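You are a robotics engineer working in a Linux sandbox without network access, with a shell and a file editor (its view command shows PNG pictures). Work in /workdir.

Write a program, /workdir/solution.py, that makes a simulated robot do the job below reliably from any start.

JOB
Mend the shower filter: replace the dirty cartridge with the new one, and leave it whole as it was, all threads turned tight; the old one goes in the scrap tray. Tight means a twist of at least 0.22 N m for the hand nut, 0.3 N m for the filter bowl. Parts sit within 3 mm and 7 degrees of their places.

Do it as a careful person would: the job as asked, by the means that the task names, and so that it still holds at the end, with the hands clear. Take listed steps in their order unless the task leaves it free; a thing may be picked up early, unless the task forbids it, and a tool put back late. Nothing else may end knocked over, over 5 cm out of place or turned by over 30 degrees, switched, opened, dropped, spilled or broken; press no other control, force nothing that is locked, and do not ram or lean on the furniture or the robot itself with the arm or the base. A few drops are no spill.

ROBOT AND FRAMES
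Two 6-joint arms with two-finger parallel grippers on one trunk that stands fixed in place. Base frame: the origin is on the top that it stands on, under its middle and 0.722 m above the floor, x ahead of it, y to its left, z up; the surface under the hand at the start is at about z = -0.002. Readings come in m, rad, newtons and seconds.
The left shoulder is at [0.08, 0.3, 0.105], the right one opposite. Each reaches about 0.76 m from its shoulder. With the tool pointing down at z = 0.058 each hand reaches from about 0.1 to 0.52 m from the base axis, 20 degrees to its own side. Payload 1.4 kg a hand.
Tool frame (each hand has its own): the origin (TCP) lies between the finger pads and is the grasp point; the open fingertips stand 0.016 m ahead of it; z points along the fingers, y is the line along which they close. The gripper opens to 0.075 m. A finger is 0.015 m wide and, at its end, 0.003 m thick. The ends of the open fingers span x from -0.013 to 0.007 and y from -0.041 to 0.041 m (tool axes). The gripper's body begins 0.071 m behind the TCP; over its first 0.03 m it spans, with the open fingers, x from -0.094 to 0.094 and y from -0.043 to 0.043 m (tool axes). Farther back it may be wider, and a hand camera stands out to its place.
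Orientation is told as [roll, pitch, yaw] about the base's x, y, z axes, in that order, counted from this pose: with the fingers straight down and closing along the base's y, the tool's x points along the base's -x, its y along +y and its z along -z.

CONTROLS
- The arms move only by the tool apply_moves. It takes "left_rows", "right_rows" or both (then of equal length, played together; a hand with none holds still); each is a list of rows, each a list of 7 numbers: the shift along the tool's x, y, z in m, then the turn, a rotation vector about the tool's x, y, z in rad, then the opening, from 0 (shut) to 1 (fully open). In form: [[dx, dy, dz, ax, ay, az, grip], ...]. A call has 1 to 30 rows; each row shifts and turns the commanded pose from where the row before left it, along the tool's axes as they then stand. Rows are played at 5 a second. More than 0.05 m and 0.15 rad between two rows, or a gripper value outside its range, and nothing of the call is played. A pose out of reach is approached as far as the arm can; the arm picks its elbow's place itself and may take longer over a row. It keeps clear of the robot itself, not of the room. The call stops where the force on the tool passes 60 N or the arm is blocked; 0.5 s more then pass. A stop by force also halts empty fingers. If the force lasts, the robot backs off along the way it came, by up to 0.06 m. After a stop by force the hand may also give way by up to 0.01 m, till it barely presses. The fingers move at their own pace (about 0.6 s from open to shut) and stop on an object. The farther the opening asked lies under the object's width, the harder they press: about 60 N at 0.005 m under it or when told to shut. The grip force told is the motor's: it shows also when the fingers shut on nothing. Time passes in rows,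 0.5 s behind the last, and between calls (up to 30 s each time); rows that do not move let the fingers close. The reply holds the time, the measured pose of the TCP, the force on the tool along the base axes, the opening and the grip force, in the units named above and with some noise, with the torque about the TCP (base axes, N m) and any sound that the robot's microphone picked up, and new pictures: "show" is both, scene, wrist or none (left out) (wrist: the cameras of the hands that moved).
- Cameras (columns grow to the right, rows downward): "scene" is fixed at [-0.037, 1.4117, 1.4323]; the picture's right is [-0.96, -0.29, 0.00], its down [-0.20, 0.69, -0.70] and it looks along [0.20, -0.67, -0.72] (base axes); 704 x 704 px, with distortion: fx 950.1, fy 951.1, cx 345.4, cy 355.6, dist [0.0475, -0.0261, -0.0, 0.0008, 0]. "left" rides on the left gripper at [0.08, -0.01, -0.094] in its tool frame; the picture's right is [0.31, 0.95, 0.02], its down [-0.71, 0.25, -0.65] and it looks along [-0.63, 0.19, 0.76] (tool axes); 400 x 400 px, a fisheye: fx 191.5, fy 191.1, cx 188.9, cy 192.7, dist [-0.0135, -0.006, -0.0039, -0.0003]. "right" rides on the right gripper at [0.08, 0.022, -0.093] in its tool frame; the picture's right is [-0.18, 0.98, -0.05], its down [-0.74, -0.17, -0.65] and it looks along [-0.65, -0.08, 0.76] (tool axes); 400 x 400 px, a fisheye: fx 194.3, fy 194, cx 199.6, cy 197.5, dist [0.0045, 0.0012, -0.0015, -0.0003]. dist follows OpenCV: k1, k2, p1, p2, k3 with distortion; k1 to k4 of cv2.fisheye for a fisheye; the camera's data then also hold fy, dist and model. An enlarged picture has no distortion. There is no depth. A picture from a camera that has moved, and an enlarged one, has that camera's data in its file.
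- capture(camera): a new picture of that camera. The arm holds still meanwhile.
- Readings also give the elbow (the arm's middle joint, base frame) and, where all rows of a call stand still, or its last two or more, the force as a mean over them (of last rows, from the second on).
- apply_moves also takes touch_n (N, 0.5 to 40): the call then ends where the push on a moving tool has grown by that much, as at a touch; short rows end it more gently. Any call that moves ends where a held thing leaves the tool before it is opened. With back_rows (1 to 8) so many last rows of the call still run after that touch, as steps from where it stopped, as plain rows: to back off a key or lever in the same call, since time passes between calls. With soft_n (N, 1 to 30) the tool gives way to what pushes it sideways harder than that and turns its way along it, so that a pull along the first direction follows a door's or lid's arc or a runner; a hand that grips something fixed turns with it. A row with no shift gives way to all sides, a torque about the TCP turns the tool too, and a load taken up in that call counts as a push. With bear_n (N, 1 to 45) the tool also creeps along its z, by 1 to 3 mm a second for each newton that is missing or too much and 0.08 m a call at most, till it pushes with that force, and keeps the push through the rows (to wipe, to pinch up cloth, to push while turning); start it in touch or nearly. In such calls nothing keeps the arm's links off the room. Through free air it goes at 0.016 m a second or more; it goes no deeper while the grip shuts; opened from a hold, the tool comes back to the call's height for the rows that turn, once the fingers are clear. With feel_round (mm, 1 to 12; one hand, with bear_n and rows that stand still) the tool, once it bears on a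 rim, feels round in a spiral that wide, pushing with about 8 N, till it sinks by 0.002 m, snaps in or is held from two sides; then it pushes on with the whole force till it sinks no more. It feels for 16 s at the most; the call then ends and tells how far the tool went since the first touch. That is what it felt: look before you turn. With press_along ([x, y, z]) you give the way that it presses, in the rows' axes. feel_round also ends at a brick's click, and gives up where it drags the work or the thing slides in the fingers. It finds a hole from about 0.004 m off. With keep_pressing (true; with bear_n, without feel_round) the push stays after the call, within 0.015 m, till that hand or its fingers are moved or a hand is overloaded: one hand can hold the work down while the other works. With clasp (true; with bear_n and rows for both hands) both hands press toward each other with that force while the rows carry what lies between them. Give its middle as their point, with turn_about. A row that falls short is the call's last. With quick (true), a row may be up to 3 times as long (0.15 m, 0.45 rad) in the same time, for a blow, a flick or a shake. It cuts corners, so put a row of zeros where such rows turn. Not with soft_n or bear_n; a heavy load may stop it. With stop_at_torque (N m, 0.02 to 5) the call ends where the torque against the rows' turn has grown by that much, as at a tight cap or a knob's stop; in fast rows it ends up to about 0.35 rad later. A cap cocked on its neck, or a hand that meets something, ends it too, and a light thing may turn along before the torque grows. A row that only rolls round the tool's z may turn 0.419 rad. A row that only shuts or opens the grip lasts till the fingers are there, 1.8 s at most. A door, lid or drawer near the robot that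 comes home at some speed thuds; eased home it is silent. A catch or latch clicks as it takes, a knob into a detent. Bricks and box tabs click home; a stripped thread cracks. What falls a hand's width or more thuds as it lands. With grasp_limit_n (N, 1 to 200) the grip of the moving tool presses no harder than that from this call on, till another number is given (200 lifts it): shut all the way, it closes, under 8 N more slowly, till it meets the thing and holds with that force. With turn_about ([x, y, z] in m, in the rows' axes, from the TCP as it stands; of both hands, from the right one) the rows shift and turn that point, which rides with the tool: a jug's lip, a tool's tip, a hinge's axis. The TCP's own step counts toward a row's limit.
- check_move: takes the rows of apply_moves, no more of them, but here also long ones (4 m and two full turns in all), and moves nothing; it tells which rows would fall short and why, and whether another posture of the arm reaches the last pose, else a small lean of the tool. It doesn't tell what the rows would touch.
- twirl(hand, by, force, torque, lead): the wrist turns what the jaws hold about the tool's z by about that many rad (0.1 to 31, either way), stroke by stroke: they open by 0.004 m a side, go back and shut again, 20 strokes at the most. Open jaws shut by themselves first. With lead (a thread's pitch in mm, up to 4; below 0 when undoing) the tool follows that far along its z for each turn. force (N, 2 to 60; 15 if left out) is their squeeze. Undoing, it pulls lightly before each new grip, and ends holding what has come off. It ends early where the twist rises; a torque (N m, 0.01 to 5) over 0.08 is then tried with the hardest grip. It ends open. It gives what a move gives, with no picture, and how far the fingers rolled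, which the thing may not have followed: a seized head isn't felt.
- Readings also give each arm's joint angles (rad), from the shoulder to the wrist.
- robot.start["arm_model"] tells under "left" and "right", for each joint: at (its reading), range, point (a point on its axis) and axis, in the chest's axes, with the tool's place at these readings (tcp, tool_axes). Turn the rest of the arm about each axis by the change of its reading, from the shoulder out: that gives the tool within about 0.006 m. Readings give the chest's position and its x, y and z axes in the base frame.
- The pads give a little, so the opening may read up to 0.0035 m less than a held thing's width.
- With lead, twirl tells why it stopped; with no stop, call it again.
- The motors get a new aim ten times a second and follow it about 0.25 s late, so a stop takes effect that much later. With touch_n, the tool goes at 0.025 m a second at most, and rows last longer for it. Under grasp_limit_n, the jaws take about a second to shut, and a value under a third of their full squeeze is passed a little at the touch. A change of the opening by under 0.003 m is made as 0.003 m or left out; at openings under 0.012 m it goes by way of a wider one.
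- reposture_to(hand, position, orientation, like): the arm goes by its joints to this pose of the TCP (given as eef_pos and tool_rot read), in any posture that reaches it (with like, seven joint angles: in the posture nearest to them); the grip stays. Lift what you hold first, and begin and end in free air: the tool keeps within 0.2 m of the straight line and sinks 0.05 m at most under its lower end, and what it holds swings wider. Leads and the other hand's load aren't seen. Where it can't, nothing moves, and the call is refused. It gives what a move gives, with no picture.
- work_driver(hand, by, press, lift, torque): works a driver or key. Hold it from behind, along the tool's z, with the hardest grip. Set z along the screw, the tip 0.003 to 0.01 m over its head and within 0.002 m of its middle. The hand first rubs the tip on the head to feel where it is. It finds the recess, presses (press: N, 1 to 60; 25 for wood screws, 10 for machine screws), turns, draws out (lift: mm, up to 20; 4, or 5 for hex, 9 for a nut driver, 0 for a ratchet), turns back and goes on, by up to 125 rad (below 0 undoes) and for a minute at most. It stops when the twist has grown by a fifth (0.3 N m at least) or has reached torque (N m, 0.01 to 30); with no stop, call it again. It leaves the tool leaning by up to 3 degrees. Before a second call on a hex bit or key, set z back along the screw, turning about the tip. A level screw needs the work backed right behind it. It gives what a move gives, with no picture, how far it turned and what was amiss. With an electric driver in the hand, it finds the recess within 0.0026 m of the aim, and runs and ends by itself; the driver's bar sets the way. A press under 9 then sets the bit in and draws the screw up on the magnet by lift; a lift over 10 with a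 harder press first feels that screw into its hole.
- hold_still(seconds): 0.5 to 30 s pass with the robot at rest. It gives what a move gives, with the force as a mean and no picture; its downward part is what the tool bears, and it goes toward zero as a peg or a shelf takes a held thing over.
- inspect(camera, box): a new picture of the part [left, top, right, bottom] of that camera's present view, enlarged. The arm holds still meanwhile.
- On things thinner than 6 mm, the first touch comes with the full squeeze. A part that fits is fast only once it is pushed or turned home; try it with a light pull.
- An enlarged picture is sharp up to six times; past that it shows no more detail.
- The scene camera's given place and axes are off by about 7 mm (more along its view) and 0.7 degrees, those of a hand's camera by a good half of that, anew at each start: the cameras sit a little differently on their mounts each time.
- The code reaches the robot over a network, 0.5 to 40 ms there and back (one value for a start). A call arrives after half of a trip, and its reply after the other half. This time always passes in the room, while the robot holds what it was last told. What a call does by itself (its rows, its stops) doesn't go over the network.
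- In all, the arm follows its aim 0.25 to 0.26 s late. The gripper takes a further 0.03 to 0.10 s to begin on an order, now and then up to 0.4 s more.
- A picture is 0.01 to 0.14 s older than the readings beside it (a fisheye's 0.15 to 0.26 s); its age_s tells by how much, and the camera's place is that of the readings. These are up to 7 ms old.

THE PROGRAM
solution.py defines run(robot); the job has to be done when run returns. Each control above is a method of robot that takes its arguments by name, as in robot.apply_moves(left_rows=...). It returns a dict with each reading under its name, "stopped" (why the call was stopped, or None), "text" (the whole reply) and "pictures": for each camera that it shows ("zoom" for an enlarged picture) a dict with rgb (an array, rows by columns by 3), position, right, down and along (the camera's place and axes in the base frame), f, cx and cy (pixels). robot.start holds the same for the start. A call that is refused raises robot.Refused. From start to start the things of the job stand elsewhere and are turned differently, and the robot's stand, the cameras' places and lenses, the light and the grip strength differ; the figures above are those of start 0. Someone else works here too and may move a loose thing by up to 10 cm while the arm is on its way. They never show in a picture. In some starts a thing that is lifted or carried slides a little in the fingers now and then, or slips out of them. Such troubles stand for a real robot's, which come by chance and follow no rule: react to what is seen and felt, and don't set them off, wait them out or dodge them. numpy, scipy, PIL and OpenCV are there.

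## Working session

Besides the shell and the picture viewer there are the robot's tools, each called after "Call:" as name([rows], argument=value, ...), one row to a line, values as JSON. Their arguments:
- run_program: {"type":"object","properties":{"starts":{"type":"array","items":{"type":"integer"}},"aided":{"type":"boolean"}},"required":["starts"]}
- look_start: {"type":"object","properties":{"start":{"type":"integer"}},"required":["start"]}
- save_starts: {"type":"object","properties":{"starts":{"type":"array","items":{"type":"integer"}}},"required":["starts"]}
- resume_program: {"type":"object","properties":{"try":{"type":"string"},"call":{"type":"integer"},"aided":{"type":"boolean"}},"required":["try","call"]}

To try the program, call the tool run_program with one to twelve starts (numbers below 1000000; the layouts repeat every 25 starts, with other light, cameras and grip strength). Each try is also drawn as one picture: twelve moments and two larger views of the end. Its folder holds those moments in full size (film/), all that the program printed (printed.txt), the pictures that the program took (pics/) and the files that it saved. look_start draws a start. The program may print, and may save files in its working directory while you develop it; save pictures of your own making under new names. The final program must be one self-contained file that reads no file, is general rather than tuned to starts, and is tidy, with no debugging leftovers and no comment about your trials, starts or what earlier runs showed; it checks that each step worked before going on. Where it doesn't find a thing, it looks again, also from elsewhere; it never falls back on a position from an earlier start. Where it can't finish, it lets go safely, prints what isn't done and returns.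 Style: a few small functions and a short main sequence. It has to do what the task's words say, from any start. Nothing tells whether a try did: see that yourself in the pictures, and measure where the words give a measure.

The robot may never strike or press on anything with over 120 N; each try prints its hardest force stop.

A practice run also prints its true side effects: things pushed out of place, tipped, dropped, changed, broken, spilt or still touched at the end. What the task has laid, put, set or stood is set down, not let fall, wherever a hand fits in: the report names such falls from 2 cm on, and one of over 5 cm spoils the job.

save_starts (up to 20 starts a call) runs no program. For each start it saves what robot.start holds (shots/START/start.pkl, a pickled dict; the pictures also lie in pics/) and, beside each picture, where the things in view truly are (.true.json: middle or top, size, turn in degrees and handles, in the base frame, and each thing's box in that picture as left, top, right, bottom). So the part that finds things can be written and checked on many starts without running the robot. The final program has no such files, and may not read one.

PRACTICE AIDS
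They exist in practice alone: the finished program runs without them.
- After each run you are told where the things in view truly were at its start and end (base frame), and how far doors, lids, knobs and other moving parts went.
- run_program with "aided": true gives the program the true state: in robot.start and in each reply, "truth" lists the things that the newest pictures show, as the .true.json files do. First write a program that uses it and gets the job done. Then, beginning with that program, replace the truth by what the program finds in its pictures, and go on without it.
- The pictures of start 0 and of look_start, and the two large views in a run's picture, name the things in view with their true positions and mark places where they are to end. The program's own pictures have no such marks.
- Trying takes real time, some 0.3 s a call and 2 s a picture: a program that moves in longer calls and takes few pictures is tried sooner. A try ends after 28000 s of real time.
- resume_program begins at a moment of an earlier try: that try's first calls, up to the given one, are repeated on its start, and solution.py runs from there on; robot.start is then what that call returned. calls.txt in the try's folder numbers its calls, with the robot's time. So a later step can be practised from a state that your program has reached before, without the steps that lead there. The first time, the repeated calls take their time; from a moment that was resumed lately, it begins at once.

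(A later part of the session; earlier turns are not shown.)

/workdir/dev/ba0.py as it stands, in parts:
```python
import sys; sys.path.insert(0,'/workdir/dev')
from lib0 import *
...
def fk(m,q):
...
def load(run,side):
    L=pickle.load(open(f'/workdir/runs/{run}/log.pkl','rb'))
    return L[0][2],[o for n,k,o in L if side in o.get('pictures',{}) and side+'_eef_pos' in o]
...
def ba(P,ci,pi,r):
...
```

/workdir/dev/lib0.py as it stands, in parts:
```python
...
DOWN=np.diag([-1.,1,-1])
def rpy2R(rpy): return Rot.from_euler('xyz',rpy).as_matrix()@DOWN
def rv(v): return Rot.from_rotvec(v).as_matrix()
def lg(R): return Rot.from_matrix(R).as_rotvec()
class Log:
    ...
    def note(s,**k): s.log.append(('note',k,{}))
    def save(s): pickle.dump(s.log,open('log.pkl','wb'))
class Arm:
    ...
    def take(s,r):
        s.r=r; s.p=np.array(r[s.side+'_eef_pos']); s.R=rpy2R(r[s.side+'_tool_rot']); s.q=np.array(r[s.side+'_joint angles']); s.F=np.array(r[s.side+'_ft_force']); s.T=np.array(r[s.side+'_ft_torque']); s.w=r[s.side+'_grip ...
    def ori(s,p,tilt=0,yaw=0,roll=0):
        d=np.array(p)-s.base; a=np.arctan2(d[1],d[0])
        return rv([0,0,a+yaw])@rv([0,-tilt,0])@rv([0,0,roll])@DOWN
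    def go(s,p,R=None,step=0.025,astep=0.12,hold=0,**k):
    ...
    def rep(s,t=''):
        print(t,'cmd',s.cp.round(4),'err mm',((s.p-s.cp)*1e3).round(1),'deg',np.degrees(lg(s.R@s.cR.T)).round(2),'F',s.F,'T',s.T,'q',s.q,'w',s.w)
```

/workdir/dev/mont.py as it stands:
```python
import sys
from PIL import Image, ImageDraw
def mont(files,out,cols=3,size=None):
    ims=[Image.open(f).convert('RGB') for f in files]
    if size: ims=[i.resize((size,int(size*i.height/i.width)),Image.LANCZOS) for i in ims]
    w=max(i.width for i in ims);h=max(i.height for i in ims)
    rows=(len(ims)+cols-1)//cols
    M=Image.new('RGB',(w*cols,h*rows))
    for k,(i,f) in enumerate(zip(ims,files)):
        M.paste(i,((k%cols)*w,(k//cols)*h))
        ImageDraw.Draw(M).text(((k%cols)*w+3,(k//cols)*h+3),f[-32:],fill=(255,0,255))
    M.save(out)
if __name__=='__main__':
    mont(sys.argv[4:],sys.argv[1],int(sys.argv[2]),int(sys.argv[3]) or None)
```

```bash
cd /workdir && cat > dev/fit0.py <<'E'
from ba0 import *
side=sys.argv[2]; S,V=load(sys.argv[1],side); C,R,X,C0,R0,ci,pi,r=pickle.load(open(f'/workdir/runs/{sys.argv[1]}/ba.pkl','rb'))
m=S['arm_model'][side]
Q=np.array([v[side+'_joint angles'] for v in V]); FK=[fk(m,q) for q in Q]
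def model(x,i):
    pf,Rf,ax,po=FK[i]
    lever=np.einsum('ij,ij->i',np.cross(pf-po,[0,0,-1]),ax)
    dq=x[7:13]+np.r_[0,x[19:23],0]*lever
    q=Q[i].copy(); q[[0,1,3,4,5,6]]+=dq
    p2,R2,_,_=fk(m,q); D=R2@np.linalg.inv(Rf)
    return p2+D@(C0[i]-pf)+R2@x[13:16], D@R0[i]@rv(x[16:19])
def res(x,pr=True):
    o=[]
    for i in range(len(V)):
        c,Rm=model(x,i); G=rv(x[3:6]); cc=G@(C[i]-C.mean(0))*(1+x[6])+C.mean(0)+x[:3]
        o.append(np.r_[(cc-c)/0.0005,lg(G@R[i]@Rm.T)/0.002])
    if not pr: return np.array(o)*([.5]*3+[np.degrees(.002)]*3)
    return np.r_[np.ravel(o),x[7:13]/0.03,x[13:16]/0.003,x[16:19]/0.005,x[19:23]/0.05,x[:3]/0.01]
s=least_squares(res,np.zeros(23)); x=s.x
sd=np.sqrt(np.diag(np.linalg.inv(s.jac.T@s.jac)))
print('gauge',x[:7]);print('dq',np.degrees(x[7:13]),np.degrees(sd[7:13]));print('cam',x[13:16]*1e3,sd[13:16]*1e3,np.degrees(x[16:19]),'sag',x[19:23],sd[19:23])
for i,e in enumerate(res(x,False)):
    pf,Rf,ax,po=FK[i]; J=np.r_[np.cross(ax,C0[i]-po).T,ax.T]
    print(i,e.round(2),np.degrees(np.linalg.solve(J,np.r_[e[:3]/1e3,np.radians(e[3:])])).round(2))
E
cd dev; python3 fit0.py 004_start0 left | sed 's/  */ /g'
```

```text
gauge [-0.0009 0.007 0.0013 0.0298 -0.0116 -0.0703 -0.0076]
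dq [ 0.6001 0.1129 -1.6244 -0.314 -0.2131 -5.6589] [1.3966 0.3279 0.4391 0.2305 0.087 0.2858]
cam [ 6.5526 -2.7382 -3.2506] [0.3762 0.6841 0.7105] [-0.2749 0.0997 0.3628] sag [ 0.0403 0.0295 -0.0366 0.0565] [0.0164 0.0134 0.0115 0.0228]
0 [ 0.04 0.06 -0.16 -0.17 -0.15 -0.02] [-0.03 -0.08 0.09 -0.16 -0.17 -0.06]
1 [ 0.25 0.37 -0.14 -0.04 0.07 0.06] [-0.15 0.05 0.01 -0. -0.09 -0.05]
2 [-0.61 0.33 0.3 0.01 0.05 0.09] [-0.06 -0.07 -0.04 0.17 0.02 0.02]
3 [ 0.2 0.69 0.16 -0.33 -0.06 0.02] [-0.33 -0.18 0.16 -0.23 -0.38 -0.16]
4 [-0.56 -0.94 0.38 0.36 -0.13 -0.13] [ 0.49 -0.15 0.08 -0.05 0.5 0.16]
5 [-0.3 1.47 -0.19 -0.36 -0.23 -0.35] [-0.43 -0.18 0.29 -0.35 -0.66 -0.53]
6 [-1.73 -0.75 -0.01 0.27 -0.04 0.36] [ 0.39 -0.13 0.18 0.05 0.58 0.54]
7 [ 0.09 -0.31 -0.02 0.07 -0.04 -0.15] [ 0.15 0.03 -0.02 -0.02 0.07 -0.03]
8 [ 0.99 0.3 -0.44 0.08 -0.12 0.24] [-0.16 0.06 0.03 -0.12 0.16 0. ]
9 [ 0.26 -0.62 0.13 0.02 0.01 -0.1 ] [ 0.16 0.11 -0.12 0.02 0.04 0.04]
10 [-0.54 0.28 0.31 -0.11 -0.01 -0.14] [-0.12 -0.03 -0.04 0.11 -0.21 -0.18]
11 [-1.24 0.96 0.15 -0.07 -0.12 0.01] [-0.37 -0.24 0.15 0.01 -0.27 -0.26]
12 [-0.93 -0.15 -1.18 -0.09 -0.13 -0.13] [-0.02 -0.2 0.49 -0.37 -0.14 -0.15]
13 [ 3.03 -1.53 3.87 0.57 1.21 -0.09] [ 0.8 0.61 -1.97 2.1 1.11 0.71]
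14 [-0.38 0.31 -1.28 -0.1 -0.14 0.25] [-0.2 -0.07 0.34 -0.36 -0.15 0.05]
15 [-0.85 0.93 0.62 -0.15 0.04 0.11] [-0.36 0.01 -0.13 0.22 -0.23 -0.17]
16 [ 0.02 0.37 -0.31 -0.04 0.01 0.09] [-0.14 -0.04 0.11 -0.06 -0.06 -0.02]
17 [ 0.22 -0.27 -0.03 -0.02 0.01 -0.11] [ 0.07 0.07 -0.04 -0.02 -0.05 -0.03]
18 [ 0.25 0.23 0. -0.07 0.05 0.05] [-0.13 0.05 -0.03 0.01 -0.11 -0.03]
19 [ 0.55 0.09 -0.16 -0.07 0.03 0.08] [-0.13 0.1 -0.03 -0.06 -0.09 -0. ]
20 [-0.05 -0.42 -0.16 -0.04 0.01 -0.13] [ 0.12 0.01 0.03 -0.04 -0.04 0.01]
21 [ 0.12 -0.63 0.01 0.05 0.02 -0.11] [ 0.2 0.08 -0.06 0.01 0.08 0.06]
22 [ 0.29 0.35 -0.14 -0.01 0.02 0.07] [-0.13 0.03 0.01 -0.03 -0.04 -0.04]
23 [ 0.42 0.32 -0.18 -0.05 0.03 0.07] [-0.16 0.05 0.01 -0.05 -0.09 -0.05]
24 [ 0.04 -0.43 -0.37 0.04 0.03 -0.12] [ 0.14 0.04 0.06 -0.06 0.04 0.01]
25 [ 0.05 -0.42 -0.22 0.03 -0.02 -0.1 ] [ 0.14 0.02 0.04 -0.06 0.05 0.02]
26 [ 0.37 -0.29 -0.28 0.02 -0. -0.01] [ 0.05 0.07 0.01 -0.08 0.03 0.03]
27 [-0.1 -0.16 -0.23 0.01 -0.02 -0. ] [ 0.05 -0.04 0.08 -0.06 0.04 0.04]
28 [ 0.11 -0.18 -0.44 0.02 -0.03 -0.02] [ 0.05 -0.01 0.11 -0.12 0.05 0.02]
```

```bash
cd /workdir
cat > dev/fr0.py <<'E'
from ba0 import *
side='left'
L=pickle.load(open(f'/workdir/runs/{sys.argv[1]}/log.pkl','rb')); S=L[0][2]; m=S['arm_model'][side]
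I=[0,1,3,4,5,6]
def ik(p,R,q):
    q=np.array(q,float)
    for _ in range(8):
        pf,Rf,ax,po=fk(m,q); J=np.r_[np.cross(ax,pf-po).T,ax.T]
        q[I]+=np.linalg.solve(J,np.r_[p-pf,lg(R@Rf.T)])
    return q[I],J
cp=np.array(S[side+'_eef_pos']); cR=rpy2R(S[side+'_tool_rot']); ql=None; E=[];TT=[]
for n,k,o in L[1:]:
    for r in k[side+'_rows']: cp=cp+cR@r[:3]; cR=cR@rv(r[3:6])
    q0=o[side+'_joint angles']
    qc,_=ik(cp,cR,q0); q,J=ik(np.array(o[side+'_eef_pos']),rpy2R(o[side+'_tool_rot']),q0)
    tau=J.T@np.r_[o.get(side+'_mean force',o[side+'_ft_force']),o[side+'_ft_torque']]
    E.append(qc-q);TT.append(tau)
    if ql is not None and len(E)<38: print(((q-ql)*1e3).round(0).astype(int),((qc-q)*1e3).round(1),round(o['time']-tl,1),len(k[side+'_rows']))
    ql=q; tl=o['time']
E=np.array(E);TT=np.array(TT)
for j in range(6):
    c=np.polyfit(E[:,j],TT[:,j],1); print(j,c,np.std(TT[:,j]-np.polyval(c,E[:,j])))
E
cd dev; python3 fr0.py 004_start0 | sed 's/  */ /g'
```

```text
[0 0 0 0 0 0] [ 0.3 0. -0. 0. -0. 0.3] 0.7 1
[0 0 0 0 0 0] [ 0.3 0. -0. 0. -0. 0.3] 0.7 1
[ -80 -211 108 -139 -1 -8] [ -5.1 -22.4 26.4 -22. 5.9 -4.5] 1.2 3
[ -3 -189 17 -83 1 1] [ -2.2 -12.5 10.6 -11.1 5.3 -5. ] 1.1 3
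[ 370 -239 292 -65 -1 -9] [ 1.7 -7.3 10.4 -5.2 6.3 4.2] 2.1 8
[ 0 -225 117 -189 -2 3] [ 1.4 -3.1 6. -7.9 8. 1. ] 1.6 5
[133 196 -66 189 386 634] [ 6.8 10.1 -15.2 13.6 12.3 11.4] 2.1 8
[ -268 5 -8 9 -761 -1268] [-2.4 4.7 -7.2 4. -6.9 -9.9] 3.0 12
[ -18 -32 39 -37 301 1393] [ 1.6 -1.9 -1.1 8.6 9. 8.1] 3.5 15
[ 300 5 -9 12 144 -1515] [ 6.9 -6.7 7.9 -3.9 10.4 -9.2] 4.0 17
[-145 40 -53 9 -59 740] [-0.2 4.4 -9.7 1.4 -3. 16.6] 2.5 10
[ 418 268 -243 -25 0 28] [ -1.8 12.7 -20. 3.4 -3.3 -11.7] 2.1 8
[-417 -251 224 20 0 -9] [ -1.3 -12.1 9.2 5.9 -3.6 -2.9] 2.2 8
[-709 26 -15 2 -1 -2] [ -3.6 7.4 -12.1 -5.4 -2.4 -0.8] 2.7 11
[ 0 -29 522 -511 -1 -2] [ -3.9 11.1 8.5 -11.6 -1.6 0.7] 2.2 8
[ -2 449 -478 533 0 2] [ -1.5 14.8 -15. 5.2 -2. -1.7] 1.9 7
[-134 -75 102 -19 -1 1059] [ 0.2 -4.6 -1.1 3. -1.5 6.9] 3.0 12
[ 127 80 -104 19 1 -1053] [ 5.4 10.4 -13. 5.6 -2. -7.9] 2.9 12
[ 7 -403 -46 -23 0 -4] [ -1.8 -14.1 -6.9 -4.1 -1.9 -3.6] 2.1 8
[702 -69 39 12 -10 -13] [ 7.9 9.2 -10.3 -6.9 8.2 9.7] 2.8 11
[ 2 2 1 -1 -2 -2] [ 4.8 10.2 -14.3 -6.9 9.6 10.5] 1.1 3
[-2 5 -6 1 0 0] [ 5.2 8.5 -10.6 -9. 8.8 9.1] 1.2 3
[0 0 0 0 0 0] [ 4. 12. -13.3 -9.8 8.2 8. ] 1.1 3
[ 0 6 -4 -2 2 2] [ 2.6 9.4 -11.8 -8.7 5.6 5. ] 1.1 3
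[ 1 8 -3 -4 0 1] [ -0.6 8. -14.7 -6.3 4.1 2.3] 1.2 3
[-2 7 -9 0 -2 -2] [ -0.9 7.9 -10.7 -8.2 4.9 2. ] 1.1 3
[1 0 0 0 0 0] [ 0.9 1.2 -5.4 -6.8 5.8 3.6] 1.1 3
[ 2 1 -1 1 1 0] [ 1.6 -6.7 1.1 -6.5 6.1 5.9] 1.2 3
[ 0 -3 1 -1 0 0] [ 4.1 -10.2 5. -3.8 7.3 8.1] 1.1 3
[ 1 -9 2 -1 0 1] [ 5.3 -8.6 8.6 -1.1 8.9 9.1] 1.2 3
[ 2 -5 0 2 1 0] [ 5.7 -10.3 13.5 -1.2 9.1 11.2] 1.1 3
[ 2 -10 13 -2 0 1] [ 6.6 -7.6 5.8 2.7 10.6 12. ] 1.1 3
[ 5 -7 4 0 3 4] [ 4.5 -8. 6.7 4.3 8.6 10.1] 1.2 3
[ 3 -7 4 1 1 2] [ 4.5 -7.8 8. 4.9 8.6 10.2] 1.1 3
[-3 14 -2 1 0 0] [ -2.1 5.9 -10.7 -3.2 3.4 0.8] 1.1 3
[-1 0 0 0 0 0] [-5.6 4.6 -9.7 -2.9 1.8 -2.2] 1.2 3
0 [-27.3556 0.0232] 0.1157586584641818
1 [24.8591 0.0916] 0.23067448254828044
2 [-67.161 -0.0877] 0.3931629274952268
3 [12.9882 0.127 ] 0.46103863305055853
4 [ 6.9575 -0.0147] 0.06927789225899676
5 [-4.5032 0.014 ] 0.035649803940367306
```

```bash
cd /workdir && cat > solution.py <<'E'
import sys; sys.path.insert(0,'/workdir/dev')
from lib0 import *
np.set_printoptions(suppress=True,linewidth=250)
def run(robot):
    sys.stdout=open('out.txt','w')
    robot=Log(robot)
    T={t['name']:t for t in robot.start['truth']}
    c=np.array(T['filter bowl']['centre']); yaw=np.radians(T['service board']['yaw'])
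    a=Arm(robot,'left' if c[1]>0 else 'right')
    u=-np.array([np.cos(yaw),np.sin(yaw),0]); c[2]=0
    rng=np.random.default_rng(1)
    try:
        p=a.cp+[0,0.0,0.10]; a.go(p,a.ori(p,0.5)); a.rep('up')
        for i in range(22):
            p=c+u*rng.uniform(-.12,.12)+[rng.uniform(-.04,.02),0,rng.uniform(.2,.24)]
            r=np.linalg.norm((p-a.base)[:2])
            t=rng.uniform(.4,.65)+max(0,r-.3)*2
            a.go(p,a.ori(p,t,rng.uniform(-.7,.7),rng.uniform(-.8,.8)),hold=3,show='wrist'); a.rep('pose')
        m=c+u*.2
        p=m+[0,0,.21]; a.go(p,a.ori(p,.6))
        p=m+[0,0,.09]; a.go(p,a.ori(p,.3))
        for i in range(14):
            p=m+[rng.uniform(-.03,.0),rng.uniform(-.02,.02),rng.uniform(.05,.11)]
            a.go(p,a.ori(p,rng.uniform(0.1,.45),rng.uniform(-.6,.6),0),hold=3,show='wrist'); a.rep('pose')
        for g in (1,.6,.3,0):
            a.grip=g; a.go(a.cp,hold=3,show='wrist')
            robot.inspect(camera=a.side,box=[110,100,290,280])
    finally: robot.save(); sys.stdout.flush()
E
```

```text
(no output)
```

Call:
run_program(starts=[4,16,12], aided=true)

```text
start 4: the program ran to its end; ended at 93 s after 47 calls; force stops 0; side effects: none; picture: runs/005_start4/film.png
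truly, at the start (base frame, m): new cartridge middle [0.18, -0.207, 0.017], turned 121.0 degrees; spacer disc middle [0.336, 0.244, 0.075], turned -101.0 degrees; carbon block middle [0.336, 0.244, 0.094], turned -101.0 degrees; filter bowl middle [0.337, 0.244, 0.092], turned -101.0 degrees; dirty cartridge middle [0.336, 0.244, 0.053], turned -101.0 degrees; scrap tray top [0.374, 0.106, 0.007], turned -99.0 degrees; filter head middle [0.337, 0.244, 0.061], turned -101.0 degrees; folded yellow t-shirt middle [0.526, -0.233, 0.029], turned 80.0 degrees; blue dish middle [0.459, -0.412, 0.002], turned 78.0 degrees; folded red t-shirt middle [0.517, -0.224, 0.007], turned 77.0 degrees; linen tray middle [0.52, -0.228, -0.001], turned 79.0 degrees; service board middle [0.321, 0.17, 0.001], turned -101.0 degrees; scrap tray middle [0.374, 0.106, 0.014], turned -99.0 degrees; cedar block middle [0.588, 0.202, 0.003], turned 113.0 degrees; filter leaflet middle [0.622, 0.483, 0.125], turned -101.0 degrees; teal t-shirt middle [0.55, 0.028, 0.025], its own corners (two of the hem, then the upper outer ends) [[0.628, 0.022, -0.006], [0.566, 0.017, -0.006], [0.545, 0.122, -0.006], [0.6, -0.054, -0.006]], the middle of its top edge [0.479, 0.078, -0.001], 20% lying open
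truly, at the end (base frame, m): new cartridge middle [0.18, -0.207, 0.017], turned 121.0 degrees; spacer disc middle [0.336, 0.244, 0.075], turned -101.0 degrees; carbon block middle [0.336, 0.244, 0.094], turned -101.0 degrees; filter bowl middle [0.337, 0.244, 0.092], turned -101.0 degrees; dirty cartridge middle [0.336, 0.244, 0.053], turned -101.0 degrees; scrap tray top [0.374, 0.106, 0.007], turned -99.0 degrees; folded yellow t-shirt middle [0.526, -0.233, 0.029], turned 80.0 degrees; blue dish middle [0.459, -0.412, 0.002], turned 78.0 degrees; folded red t-shirt middle [0.517, -0.224, 0.007], turned 77.0 degrees; linen tray middle [0.52, -0.228, -0.001], turned 79.0 degrees; filter head middle [0.337, 0.244, 0.061], turned -101.0 degrees; filter leaflet middle [0.622, 0.483, 0.125], turned -101.0 degrees; service board middle [0.321, 0.17, 0.001], turned -101.0 degrees; scrap tray middle [0.374, 0.106, 0.014], turned -99.0 degrees; cedar block middle [0.588, 0.202, 0.003], turned 113.0 degrees; teal t-shirt middle [0.55, 0.028, 0.025], its own corners (two of the hem, then the upper outer ends) [[0.628, 0.022, -0.006], [0.566, 0.017, -0.006], [0.545, 0.122, -0.006], [0.6, -0.054, -0.006]], the middle of its top edge [0.479, 0.078, -0.001], 20% lying open

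start 16: the program ran to its end; ended at 93 s after 47 calls; force stops 0; side effects: none; picture: runs/005_start16/film.png
truly, at the start (base frame, m): new cartridge middle [0.205, -0.382, 0.024], turned -18.0 degrees; spacer disc middle [0.317, 0.031, 0.077], turned -101.0 degrees; carbon block middle [0.317, 0.031, 0.096], turned -101.0 degrees; hand nut middle [0.317, 0.031, 0.116], turned -101.0 degrees; filter bowl middle [0.317, 0.031, 0.094], turned -6.0 degrees; dirty cartridge middle [0.317, 0.031, 0.055], turned -101.0 degrees; scrap tray top [0.259, -0.272, 0.01], turned -120.0 degrees; scrap tray middle [0.259, -0.272, 0.017], turned -120.0 degrees; teal t-shirt middle [0.534, -0.182, 0.027], its own corners (two of the hem, then the upper outer ends) [[0.612, -0.188, -0.003], [0.55, -0.193, -0.004], [0.528, -0.089, -0.004], [0.584, -0.263, -0.004]], the middle of its top edge [0.462, -0.132, 0.001], 20% lying open; folded yellow t-shirt middle [0.512, -0.443, 0.032], turned 80.0 degrees; folded red t-shirt middle [0.503, -0.434, 0.01], turned 78.0 degrees; linen tray middle [0.506, -0.439, 0.001], turned 79.0 degrees; filter leaflet middle [0.624, 0.271, 0.128], turned -97.0 degrees; filter head middle [0.317, 0.031, 0.063], turned -101.0 degrees; service board middle [0.304, -0.042, 0.004], turned -101.0 degrees; cedar block middle [0.531, 0.012, 0.006], turned 74.0 degrees
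truly, at the end (base frame, m): new cartridge middle [0.205, -0.382, 0.024], turned -18.0 degrees; spacer disc middle [0.317, 0.031, 0.077], turned -101.0 degrees; carbon block middle [0.317, 0.031, 0.096], turned -101.0 degrees; hand nut middle [0.317, 0.031, 0.116], turned -101.0 degrees; filter bowl middle [0.317, 0.031, 0.094], turned -6.0 degrees; dirty cartridge middle [0.317, 0.031, 0.055], turned -101.0 degrees; scrap tray top [0.259, -0.272, 0.01], turned -120.0 degrees; scrap tray middle [0.259, -0.272, 0.017], turned -120.0 degrees; filter head middle [0.317, 0.031, 0.063], turned -101.0 degrees; teal t-shirt middle [0.534, -0.182, 0.027], its own corners (two of the hem, then the upper outer ends) [[0.612, -0.188, -0.003], [0.55, -0.193, -0.004], [0.528, -0.089, -0.004], [0.584, -0.263, -0.004]], the middle of its top edge [0.462, -0.132, 0.001], 20% lying open; folded yellow t-shirt middle [0.512, -0.443, 0.032], turned 80.0 degrees; folded red t-shirt middle [0.503, -0.434, 0.01], turned 78.0 degrees; linen tray middle [0.506, -0.439, 0.001], turned 79.0 degrees; service board middle [0.304, -0.042, 0.004], turned -101.0 degrees; filter leaflet middle [0.624, 0.271, 0.128], turned -97.0 degrees; cedar block middle [0.531, 0.012, 0.006], turned 74.0 degrees

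start 12: the program ran to its end; ended at 93 s after 47 calls; force stops 0; side effects: none; picture: runs/005_start12/film.png
truly, at the start (base frame, m): new cartridge middle [0.304, -0.242, 0.024], turned 19.0 degrees; spacer disc middle [0.338, 0.207, 0.081], turned -97.0 degrees; carbon block middle [0.338, 0.207, 0.101], turned -97.0 degrees; filter bowl middle [0.338, 0.207, 0.099], turned -97.0 degrees; dirty cartridge middle [0.338, 0.207, 0.057], turned -97.0 degrees; scrap tray top [0.386, 0.019, 0.009], turned 83.0 degrees; filter head middle [0.338, 0.207, 0.065], turned -97.0 degrees; folded yellow t-shirt middle [0.563, -0.258, 0.029], turned 84.0 degrees; folded red t-shirt middle [0.553, -0.25, 0.008], turned 82.0 degrees; linen tray middle [0.557, -0.255, -0.001], turned 83.0 degrees; service board middle [0.328, 0.128, 0.002], turned -97.0 degrees; blue dish middle [0.517, -0.436, 0.002], turned 91.0 degrees; filter leaflet middle [0.619, 0.464, 0.126], turned -97.0 degrees; cedar block middle [0.639, 0.194, 0.011], turned -59.0 degrees; scrap tray middle [0.386, 0.019, 0.017], turned 83.0 degrees; teal t-shirt middle [0.567, 0.003, 0.025], its own corners (two of the hem, then the upper outer ends) [[0.645, 0.003, -0.005], [0.584, -0.007, -0.006], [0.555, 0.096, -0.006], [0.623, -0.074, -0.006]], the middle of its top edge [0.493, 0.048, -0.001], 20% lying open
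truly, at the end (base frame, m): new cartridge middle [0.304, -0.242, 0.024], turned 19.0 degrees; spacer disc middle [0.338, 0.207, 0.081], turned -97.0 degrees; carbon block middle [0.338, 0.207, 0.101], turned -97.0 degrees; filter bowl middle [0.338, 0.207, 0.099], turned -97.0 degrees; dirty cartridge middle [0.338, 0.207, 0.057], turned -97.0 degrees; scrap tray top [0.386, 0.019, 0.009], turned 83.0 degrees; filter head middle [0.338, 0.207, 0.065], turned -97.0 degrees; folded yellow t-shirt middle [0.563, -0.258, 0.029], turned 84.0 degrees; folded red t-shirt middle [0.553, -0.25, 0.008], turned 82.0 degrees; linen tray middle [0.557, -0.255, -0.001], turned 83.0 degrees; blue dish middle [0.517, -0.436, 0.002], turned 91.0 degrees; service board middle [0.328, 0.128, 0.002], turned -97.0 degrees; filter leaflet middle [0.619, 0.464, 0.126], turned -97.0 degrees; scrap tray middle [0.386, 0.019, 0.017], turned 83.0 degrees; teal t-shirt middle [0.567, 0.003, 0.025], its own corners (two of the hem, then the upper outer ends) [[0.645, 0.003, -0.005], [0.584, -0.007, -0.006], [0.555, 0.096, -0.006], [0.623, -0.074, -0.006]], the middle of its top edge [0.493, 0.048, -0.001], 20% lying open; cedar block middle [0.639, 0.194, 0.011], turned -59.0 degrees
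```

```bash
cd /workdir/dev && for s in 4 16 12; do (python3 ba0.py 005_start$s left | sed -n 2p) & done; wait
cat > fit1.py <<'E'
from ba0 import *
side='left'; run=sys.argv[1]; S,V=load(run,side); C,R,X,C0,R0,ci,pi,r=pickle.load(open(f'/workdir/runs/{run}/ba.pkl','rb'))
L=pickle.load(open(f'/workdir/runs/{run}/log.pkl','rb'))
m=S['arm_model'][side]; I=[0,1,3,4,5,6]
def ik(p,R,q):
    q=np.array(q,float)
    for _ in range(5):
        pf,Rf,ax,po=fk(m,q); J=np.r_[np.cross(ax,pf-po).T,ax.T]
        q[I]+=np.linalg.solve(J,np.r_[p-pf,lg(R@Rf.T)])
    return q
cp=np.array(S[side+'_eef_pos']); cR=rpy2R(S[side+'_tool_rot']); B=[np.zeros(6)]; b=np.zeros(6); qc=ik(cp,cR,S[side+'_joint angles']); Q=[qc]; EE=[np.zeros(6)]; qm=qc[I]
db=np.array([.005,.01,.01,.008,.008,.009])
for n,k,o in L[1:]:
    if n!='apply_moves': continue
    for r in k[side+'_rows']:
        cp=cp+cR@r[:3]; cR=cR@rv(r[3:6]); qc=ik(cp,cR,qc); q2=np.clip(qm,qc[I]-db,qc[I]+db); b=np.clip(b+(q2-qm)/0.003,-1,1); qm=q2
    if side in o['pictures']: B.append(b); Q.append(ik(np.array(o[side+'_eef_pos']),rpy2R(o[side+'_tool_rot']),qc)); EE.append((qc-Q[-1])[I])
B=np.array(B);EE=np.array(EE)
print('dead mean',((EE*np.sign(B))[1:37].mean(0)*1e3).round(1),'sd',((EE*np.sign(B))[1:37].std(0)*1e3).round(1),'max',(np.abs(EE).max(0)*1e3).round(1),'bias',(EE.mean(0)*1e3).round(1))
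FK=[fk(m,q) for q in Q]
sig=dict(g=[.01]*3+[1]*3+[.05],off=[.03,.03,.03,.03,.03,.1],cam=[.004]*3+[.007]*3,sag=[.05]*4,back=[.004]*6)
if 'G' in sys.argv: sig['gain']=[.02]*6
def unp(x):
    o={};i=0
    for k,v in sig.items(): o[k]=x[i:i+len(v)]*v; i+=len(v)
    return o
def lever(i):
    pf,Rf,ax,po=FK[i]
    ms=[(1,(po[1]+po[2])/2,1.2),(2,(po[2]+po[3])/2,.85),(3,po[4],.46),(4,po[5],.35),(5,po[5]+Rf[:,2]*.05,.6)]
    return np.array([sum(np.dot(np.cross(p-po[j],[0,0,-9.81*w]),ax[j]) for k,p,w in ms if k>=j) for j in range(6)])/10
LV=[lever(i) for i in range(len(V))]
def model(p,i):
    pf,Rf,ax,po=FK[i]
    q=Q[i].copy(); q[I]+=p['off']+np.r_[0,p['sag'],0]*LV[i]-p['back']*B[i]+p.get('gain',0)*(Q[i]-Q[0])[I]
    p2,R2,_,_=fk(m,q); D=R2@np.linalg.inv(Rf)
    return p2+D@(C0[i]-pf)+R2@p['cam'][:3], D@R0[i]@rv(p['cam'][3:])
def res(x,pr=True):
    o=[];p=unp(x);g=p['g']
    for i in range(37):
        c,Rm=model(p,i); G=rv(g[3:6]); cc=G@(C[i]-C.mean(0))*(1+g[6])+C.mean(0)+g[:3]
        o.append(np.r_[(cc-c)/0.0004,lg(G@R[i]@Rm.T)/0.0012])
    if not pr: return np.array(o)*([.4]*3+[np.degrees(.0012)]*3)
    return np.r_[np.ravel(o),x]
n=sum(map(len,sig.values()))
s=least_squares(res,np.zeros(n),loss='soft_l1',f_scale=2,max_nfev=8); x=s.x
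sd=unp(np.sqrt(np.diag(np.linalg.inv(s.jac.T@s.jac))))
for k,v in unp(x).items(): print(k,(v*1e3).round(1),'+-',(sd[k]*1e3).round(1))
e=res(x,False); print('rms',np.sqrt((e**2).mean(0)).round(2),'med',np.median(abs(e),0).round(2),'max',abs(e).max(0).round(2))
E
for s in 4 16 12; do python3 fit1.py 005_start$s  > /tmp/a$s & python3 fit1.py 005_start$s G > /tmp/b$s; wait; cat /tmp/a$s; tail -2 /tmp/b$s; done | sed 's/  */ /g'
```

```text
pts 1171 obs 6433 median px 0.22754929100304896
pts 1155 obs 6324 median px 0.21424350116863305
pts 1308 obs 7365 median px 0.21873802166730177
dead mean [6. 8.6 8.3 6.1 7.7 6.6] sd [2.6 3.7 6.4 4.9 3.1 3.4] max [12.5 17.2 21.9 12.9 14.1 11. ] bias [ 2.1 0.3 -1.2 -0.6 -2.2 0. ]
g [-0.2 0.5 0. -2.9 21. 11. -0.3] +- [ 1.6 4.7 2.7 3.5 7.1 25.8 6.8]
off [ 0.8 -1. -1.9 -2.9 2. -14.8] +- [25.2 11.1 21.1 12.7 4.4 7.5]
cam [-0.1 -0. 0. -0.1 -0. 0.1] +- [0.9 1.2 1.3 1.8 5.1 5.3]
sag [-0.2 -2.8 -0.8 0. ] +- [11.6 36.4 42.4 44.9]
back [ 0. -0. 0. 0. 0. -0.] +- [0.5 1.1 0.9 1.2 0.8 0.5]
rms [5.97 2.56 3.78 0.93 0.86 0.39] med [6.09 1.85 3.04 1. 0.67 0.29] max [10.26 5.83 8.28 1.68 1.7 0.97]
gain [-0.5 0.5 -0.1 0.1 -0. 0. ] +- [ 1.6 14.7 9.4 8.3 6. 1.5]
rms [6. 2.57 3.78 0.93 0.86 0.38] med [6.14 1.85 3.07 0.99 0.66 0.28] max [10.28 5.89 8.25 1.67 1.7 0.98]
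dead mean [4.4 7.1 8.2 8.3 7.7 6.9] sd [3.7 6.9 9.2 6.5 4.2 3.9] max [10.9 19.4 23.7 18.6 17.2 16.1] bias [ 0. -2.9 5.2 -6.4 -4.3 -1.2]
g [ -2.1 1.9 -3.3 19.4 33.7 -14.6 -6. ] +- [ 3.4 4. 1.1 1.6 1.8 24.3 1.9]
off [ 0.1 9.3 5.1 15.7 -12.6 -17.4] +- [24.4 3.9 11. 4. 1.8 7. ]
cam [ 0.1 -0.2 -0.6 0.9 -0.4 -0.2] +- [0.6 0.9 0.6 1.1 4.6 5.2]
sag [15.1 8. 3.3 0.1] +- [ 5.2 20.8 24.1 36.1]
back [ 0.5 -0.1 0. 0. 0.1 0. ] +- [0.3 0.4 0.4 0.4 0.5 0.3]
rms [1.41 1.77 1.59 0.28 0.21 0.19] med [1.12 1.16 0.81 0.28 0.19 0.16] max [3.34 5.44 4.62 0.5 0.4 0.4 ]
gain [ 2.6 -1.5 0.1 -1.8 -0.4 0.7] +- [ 1.6 11.7 4.6 5.2 3.3 0.9]
rms [1.5 1.81 1.62 0.28 0.16 0.17] med [1.12 1.11 0.82 0.27 0.14 0.16] max [3.29 5.52 4.73 0.49 0.32 0.35]
dead mean [3.5 6.4 8. 7.2 7.1 5.9] sd [5.2 5.2 8.5 4.7 3.4 4.7] max [19. 15.2 24.9 22.1 18.2 20.6] bias [ 3.8 2. -3.4 -0.5 -0. 1. ]
g [-0.1 0.2 -0. -3.1 9.4 4.1 -0.6] +- [ 0.9 4.5 1.7 2. 1.6 25.6 3.1]
off [ 0.3 -0. -0.4 -0.8 1.1 -9.3] +- [25.4 5.8 16.8 6.5 2.7 7.1]
cam [-0. -0. 0. -0. 0. 0.1] +- [0.6 1. 1. 1.2 4.3 5.5]
sag [ 0.3 -0.6 -0.3 0. ] +- [ 7.3 28.6 32.7 37. ]
back [ 0. -0. -0. 0. 0. -0.] +- [0.4 0.5 0.5 0.6 0.4 0.4]
rms [2.64 1.65 1.4 0.16 0.64 0.32] med [2.58 1.23 1.15 0.1 0.39 0.23] max [3.94 4.41 2.76 0.34 1.21 0.8 ]
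gain [-0.2 0.1 0.2 -0.1 -0.1 0.1] +- [ 1.3 13.7 7.3 7.1 4. 1.3]
rms [2.65 1.64 1.4 0.16 0.64 0.32] med [2.6 1.23 1.15 0.1 0.39 0.22] max [3.94 4.37 2.76 0.34 1.21 0.8 ]
```

```bash
cd /workdir/dev && python3 - <<'E'
s=open('fit1.py').read()
s=s.replace("s=least_squares(res,np.zeros(n),loss='soft_l1',f_scale=2,max_nfev=8); x=s.x","""x=np.zeros(n)
for it in range(8):
    r0=res(x)
    if it in (0,2): J=np.array([(res(x+1e-4*np.eye(n)[k])-r0)/1e-4 for k in range(n)]).T
    w=1/np.sqrt(1+(r0/3)**2) if it>1 else np.ones(len(r0))
    x=x-np.linalg.lstsq(J*w[:,None],r0*w,rcond=None)[0]""").replace("s.jac.T@s.jac","J.T@J")
open('fit1.py','w').write(s)
E
for s in 4 16 12; do python3 fit1.py 005_start$s  > /tmp/a$s & python3 fit1.py 005_start$s G > /tmp/b$s; wait; tail -n +2 /tmp/a$s; tail -2 /tmp/b$s; done | sed 's/  */ /g'; python3 mont.py m1.png 4 0 ../runs/005_start{4,16}/pics/*zoom.png
```

```text
g [ 9.3 5.7 -4.9 28. -11.9 -6.2 18.5] +- [ 0.4 4.9 0.6 0.6 0.7 25.4 1.6]
off [ 11.7 -0.6 1.1 -64.5 29.4 -37.4] +- [25.4 2.4 9.3 2.3 0.8 6.9]
cam [-1.6 1.1 -0.8 -1.9 -0.2 0.3] +- [0.3 0.9 0.4 0.8 4.7 4.9]
sag [ 5.1 17.7 11.2 125.9] +- [ 2.2 15.9 13.7 24.4]
back [3. 0.1 0.1 0.3 1.3 0.5] +- [0.2 0.2 0.2 0.2 0.3 0.2]
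rms [0.31 0.32 0.43 0.04 0.04 0.05] med [0.23 0.21 0.28 0.03 0.03 0.04] max [0.68 0.88 0.99 0.13 0.12 0.13]
gain [-0.8 -1.8 2.4 4.3 -8.1 0.5] +- [ 0.6 10.8 3.2 2.6 3.1 0.6]
rms [0.3 0.32 0.42 0.04 0.04 0.05] med [0.2 0.21 0.32 0.03 0.02 0.03] max [0.61 0.87 1.05 0.11 0.11 0.14]
g [ -6.5 4.7 -2.5 19.1 44.4 -12.1 -20. ] +- [ 3.1 4.2 0.6 0.9 0.8 24.7 1. ]
off [ -3.4 14.3 -8.7 38.1 -24.1 -15.8] +- [24.7 2. 6.4 1.9 0.8 6.9]
cam [ 3.4 -0.2 -0.6 -2.3 1.3 0.9] +- [0.3 0.9 0.4 0.6 4.5 5.1]
sag [ 7.9 16.4 5.9 145.4] +- [ 2.4 11.3 11. 23.1]
back [2.5 0.4 0.1 0.4 1.1 0.6] +- [0.2 0.2 0.2 0.2 0.3 0.2]
rms [0.24 0.42 0.35 0.05 0.06 0.08] med [0.14 0.21 0.17 0.03 0.03 0.04] max [0.64 1.28 1.07 0.17 0.19 0.23]
gain [ 3.2 -9.1 -0.5 -4.2 -7.5 0.9] +- [0.8 8.7 2.6 2.8 2.6 0.6]
rms [0.23 0.43 0.33 0.05 0.05 0.07] med [0.16 0.24 0.17 0.02 0.02 0.02] max [0.51 1.33 1.09 0.14 0.18 0.24]
g [ 4.7 2.9 -8.2 19.9 13.6 1.4 12.5] +- [ 0.3 4.6 0.6 0.6 0.6 25.5 1.4]
off [ 2.7 22.5 -21.9 -21.2 27.4 -21.8] +- [25.5 2.1 8.4 2.1 0.7 6.9]
cam [ 3.1 -0.6 2. 1. -3.1 -2.1] +- [0.3 0.9 0.4 0.7 4.1 5.4]
sag [ 5.5 34.8 -15.4 104.1] +- [ 2.3 14.8 13. 24.5]
back [2.7 0.4 0.4 0.5 1.5 0.6] +- [0.2 0.2 0.2 0.2 0.3 0.2]
rms [0.32 0.41 0.43 0.05 0.06 0.06] med [0.19 0.28 0.3 0.04 0.03 0.04] max [0.94 1.26 1.32 0.16 0.15 0.17]
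gain [-0.4 0.6 1.3 -2.1 -6.8 -0.1] +- [ 0.6 10.4 3.4 3.1 3. 0.6]
rms [0.33 0.4 0.42 0.05 0.05 0.06] med [0.16 0.26 0.28 0.03 0.03 0.03] max [0.93 1.31 1.23 0.14 0.15 0.18]
```

View /workdir/dev/m1.png

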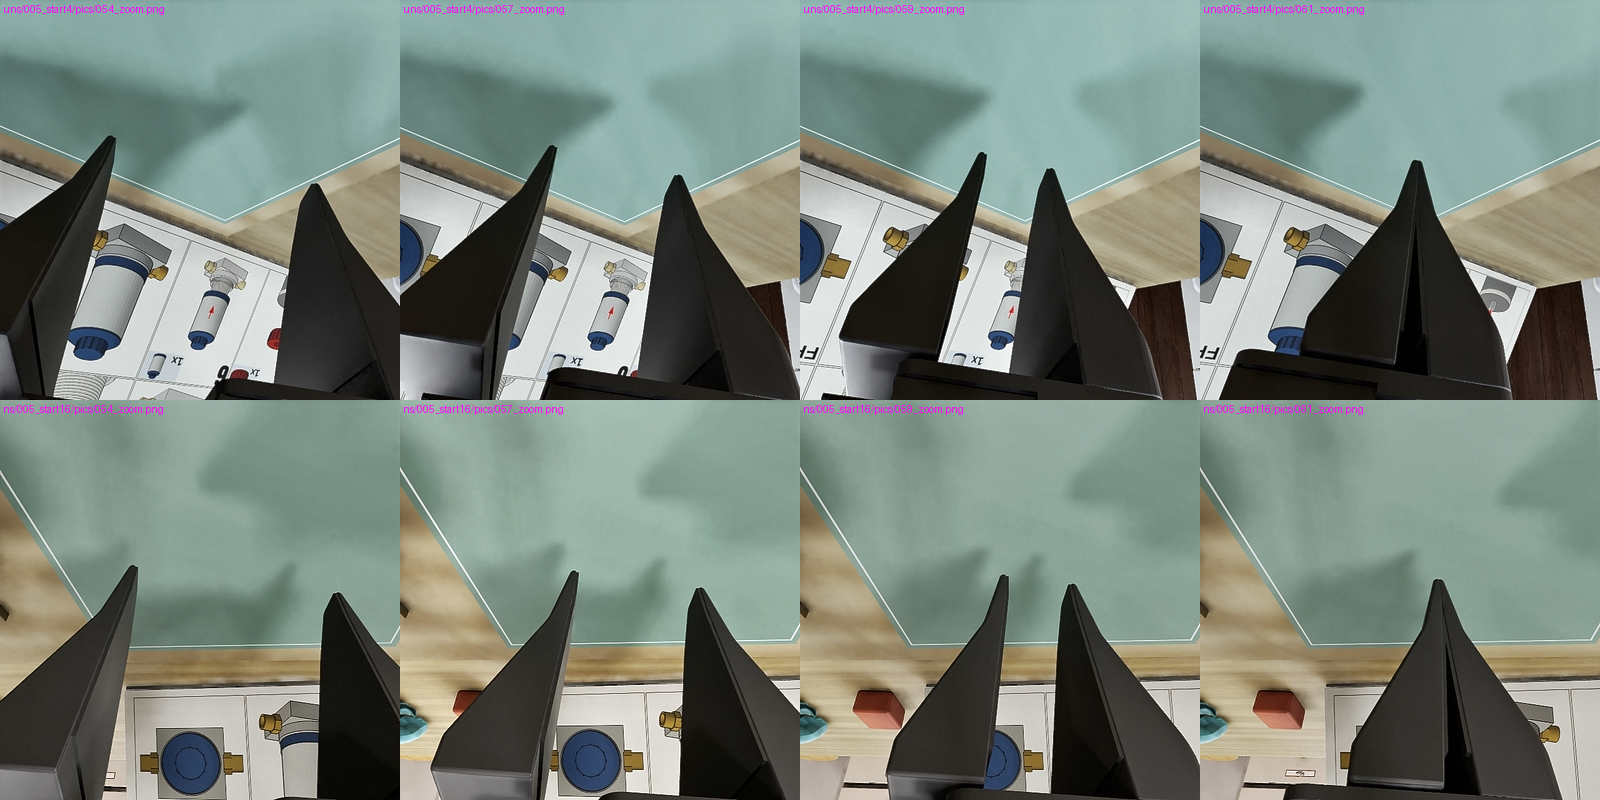

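```bash
cd /workdir
cat > solution.py <<'E'
import sys; sys.path.insert(0,'/workdir/dev')
from ba0 import *
I=[0,1,3,4,5,6]
def run(robot):
    sys.stdout=open('out.txt','w')
    robot=Log(robot)
    T={t['name']:t for t in robot.start['truth']}
    c=np.array(T['filter bowl']['centre']); yaw=np.radians(T['service board']['yaw'])
    a=Arm(robot,'left'); m=robot.start['arm_model']['left']
    def ik(p,R,q):
        q=np.array(q,float)
        for _ in range(6):
            pf,Rf,ax,po=fk(m,q); J=np.r_[np.cross(ax,pf-po).T,ax.T]
            q[I]+=np.linalg.solve(J,np.r_[p-pf,lg(R@Rf.T)])
        return q
    u=-np.array([np.cos(yaw),np.sin(yaw),0]); c[2]=0
    rng=np.random.default_rng(1)
    try:
        p=a.cp+[0,0.0,0.10]; a.go(p,a.ori(p,0.5)); a.rep('up')
        for i in range(6):
            p=c+u*rng.uniform(-.12,.12)+[rng.uniform(-.04,.02),0,rng.uniform(.2,.24)]
            a.go(p,a.ori(p,.55,rng.uniform(-.3,.3),rng.uniform(-.3,.3)),hold=3,show='wrist')
        p=c+u*.08+[0,0,.2]; a.go(p,a.ori(p,.35),hold=3,show='wrist')
        q0=ik(a.cp,a.cR,a.q)
        for d in [-30,-20]+list(range(-18,22,3))+list(range(18,-22,-3))+list(range(-18,13,3)):
            q=q0.copy(); q[I]+=d*1e-3; p,R,_,_=fk(m,q); R=Rot.from_matrix(R).as_matrix()
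            r=a.go(p,R,hold=6,show='wrist'); robot.note(d=d,qc=q[I],qm=ik(a.p,a.R,a.q)[I])
        p=c+u*.2+[0,0,.2]; a.go(p,a.ori(p,.35))
        a.grip=0; p=c+u*.2+[0,0,.05]; a.go(p,a.ori(p,.1),hold=4); a.rep('over'); print(a.r['left_mean force'])
        r=a.go(p-[0,0,.05],step=0.004,touch_n=3); a.rep('touch'); print(r['text'])
        r=a.go(a.cp,hold=8); a.rep('still'); print(r['left_mean force'])
        r=a.go(a.cp+[0,0,.02],hold=4); a.rep('up20'); print(r['left_mean force'])
        for i in range(10):
            r=a.go(a.cp-[0,0,.005],hold=4); a.rep('down5'); print(r['left_mean force'])
        r=a.go(a.cp+[0,0,.05],hold=4); a.rep('up50'); print(r['left_mean force'])
        r=robot.reposture_to(hand='left',position=list(map(float,p+[0,0,.02])),orientation=[0,0,0]); a.take(r); a.cp=p+[0,0,.02]; a.cR=DOWN; a.rep('repost'); print(r['text'])
        r=robot.twirl(hand='left',by=5,lead=2); a.take(r); a.rep('twirl'); print(r['text'])
    finally: robot.save(); sys.stdout.flush()
E
```

```text
(no output)
```

Call:
run_program(starts=[7], aided=true)

```text
start 7: the program ran to its end; ended at 126 s after 67 calls; force stops 0; side effects: none; picture: runs/006_start7/film.png
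truly, at the start (base frame, m): new cartridge middle [0.208, -0.228, 0.024], turned -79.0 degrees; spacer disc middle [0.333, 0.208, 0.078], turned -104.0 degrees; carbon block middle [0.333, 0.208, 0.097], turned -104.0 degrees; filter bowl middle [0.333, 0.208, 0.096], turned 167.0 degrees; dirty cartridge middle [0.333, 0.208, 0.056], turned -104.0 degrees; folded yellow t-shirt middle [0.505, -0.276, 0.036], turned 78.0 degrees; filter head middle [0.333, 0.208, 0.063], turned -104.0 degrees; folded red t-shirt middle [0.495, -0.266, 0.013], turned 75.0 degrees; linen tray middle [0.498, -0.271, 0.0], turned 76.0 degrees; blue dish middle [0.407, -0.427, 0.004], turned 77.0 degrees; service board middle [0.316, 0.135, 0.003], turned -104.0 degrees; scrap tray middle [0.33, 0.073, 0.017], turned 75.0 degrees; cedar block middle [0.562, 0.135, 0.005], turned 131.0 degrees; filter leaflet middle [0.625, 0.433, 0.127], turned -105.0 degrees; teal t-shirt middle [0.538, -0.016, 0.027], its own corners (two of the hem, then the upper outer ends) [[0.616, -0.025, -0.004], [0.554, -0.028, -0.004], [0.537, 0.078, -0.004], [0.585, -0.099, -0.004]], the middle of its top edge [0.47, 0.037, 0.001], 20% lying open
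truly, at the end (base frame, m): new cartridge middle [0.208, -0.228, 0.024], turned -79.0 degrees; spacer disc middle [0.333, 0.208, 0.078], turned -104.0 degrees; carbon block middle [0.333, 0.208, 0.097], turned -104.0 degrees; filter bowl middle [0.333, 0.208, 0.096], turned 167.0 degrees; dirty cartridge middle [0.333, 0.208, 0.056], turned -104.0 degrees; scrap tray top [0.33, 0.073, 0.01], turned 75.0 degrees; folded yellow t-shirt middle [0.505, -0.276, 0.036], turned 78.0 degrees; folded red t-shirt middle [0.495, -0.266, 0.013], turned 75.0 degrees; linen tray middle [0.498, -0.271, 0.0], turned 76.0 degrees; blue dish middle [0.407, -0.427, 0.004], turned 77.0 degrees; filter head middle [0.333, 0.208, 0.063], turned -104.0 degrees; filter leaflet middle [0.625, 0.433, 0.127], turned -105.0 degrees; service board middle [0.316, 0.135, 0.003], turned -104.0 degrees; cedar block middle [0.562, 0.135, 0.005], turned 131.0 degrees; teal t-shirt middle [0.538, -0.016, 0.027], its own corners (two of the hem, then the upper outer ends) [[0.616, -0.025, -0.004], [0.554, -0.028, -0.004], [0.537, 0.078, -0.004], [0.585, -0.099, -0.004]], the middle of its top edge [0.47, 0.037, 0.001], 20% lying open; scrap tray middle [0.33, 0.073, 0.017], turned 75.0 degrees
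```

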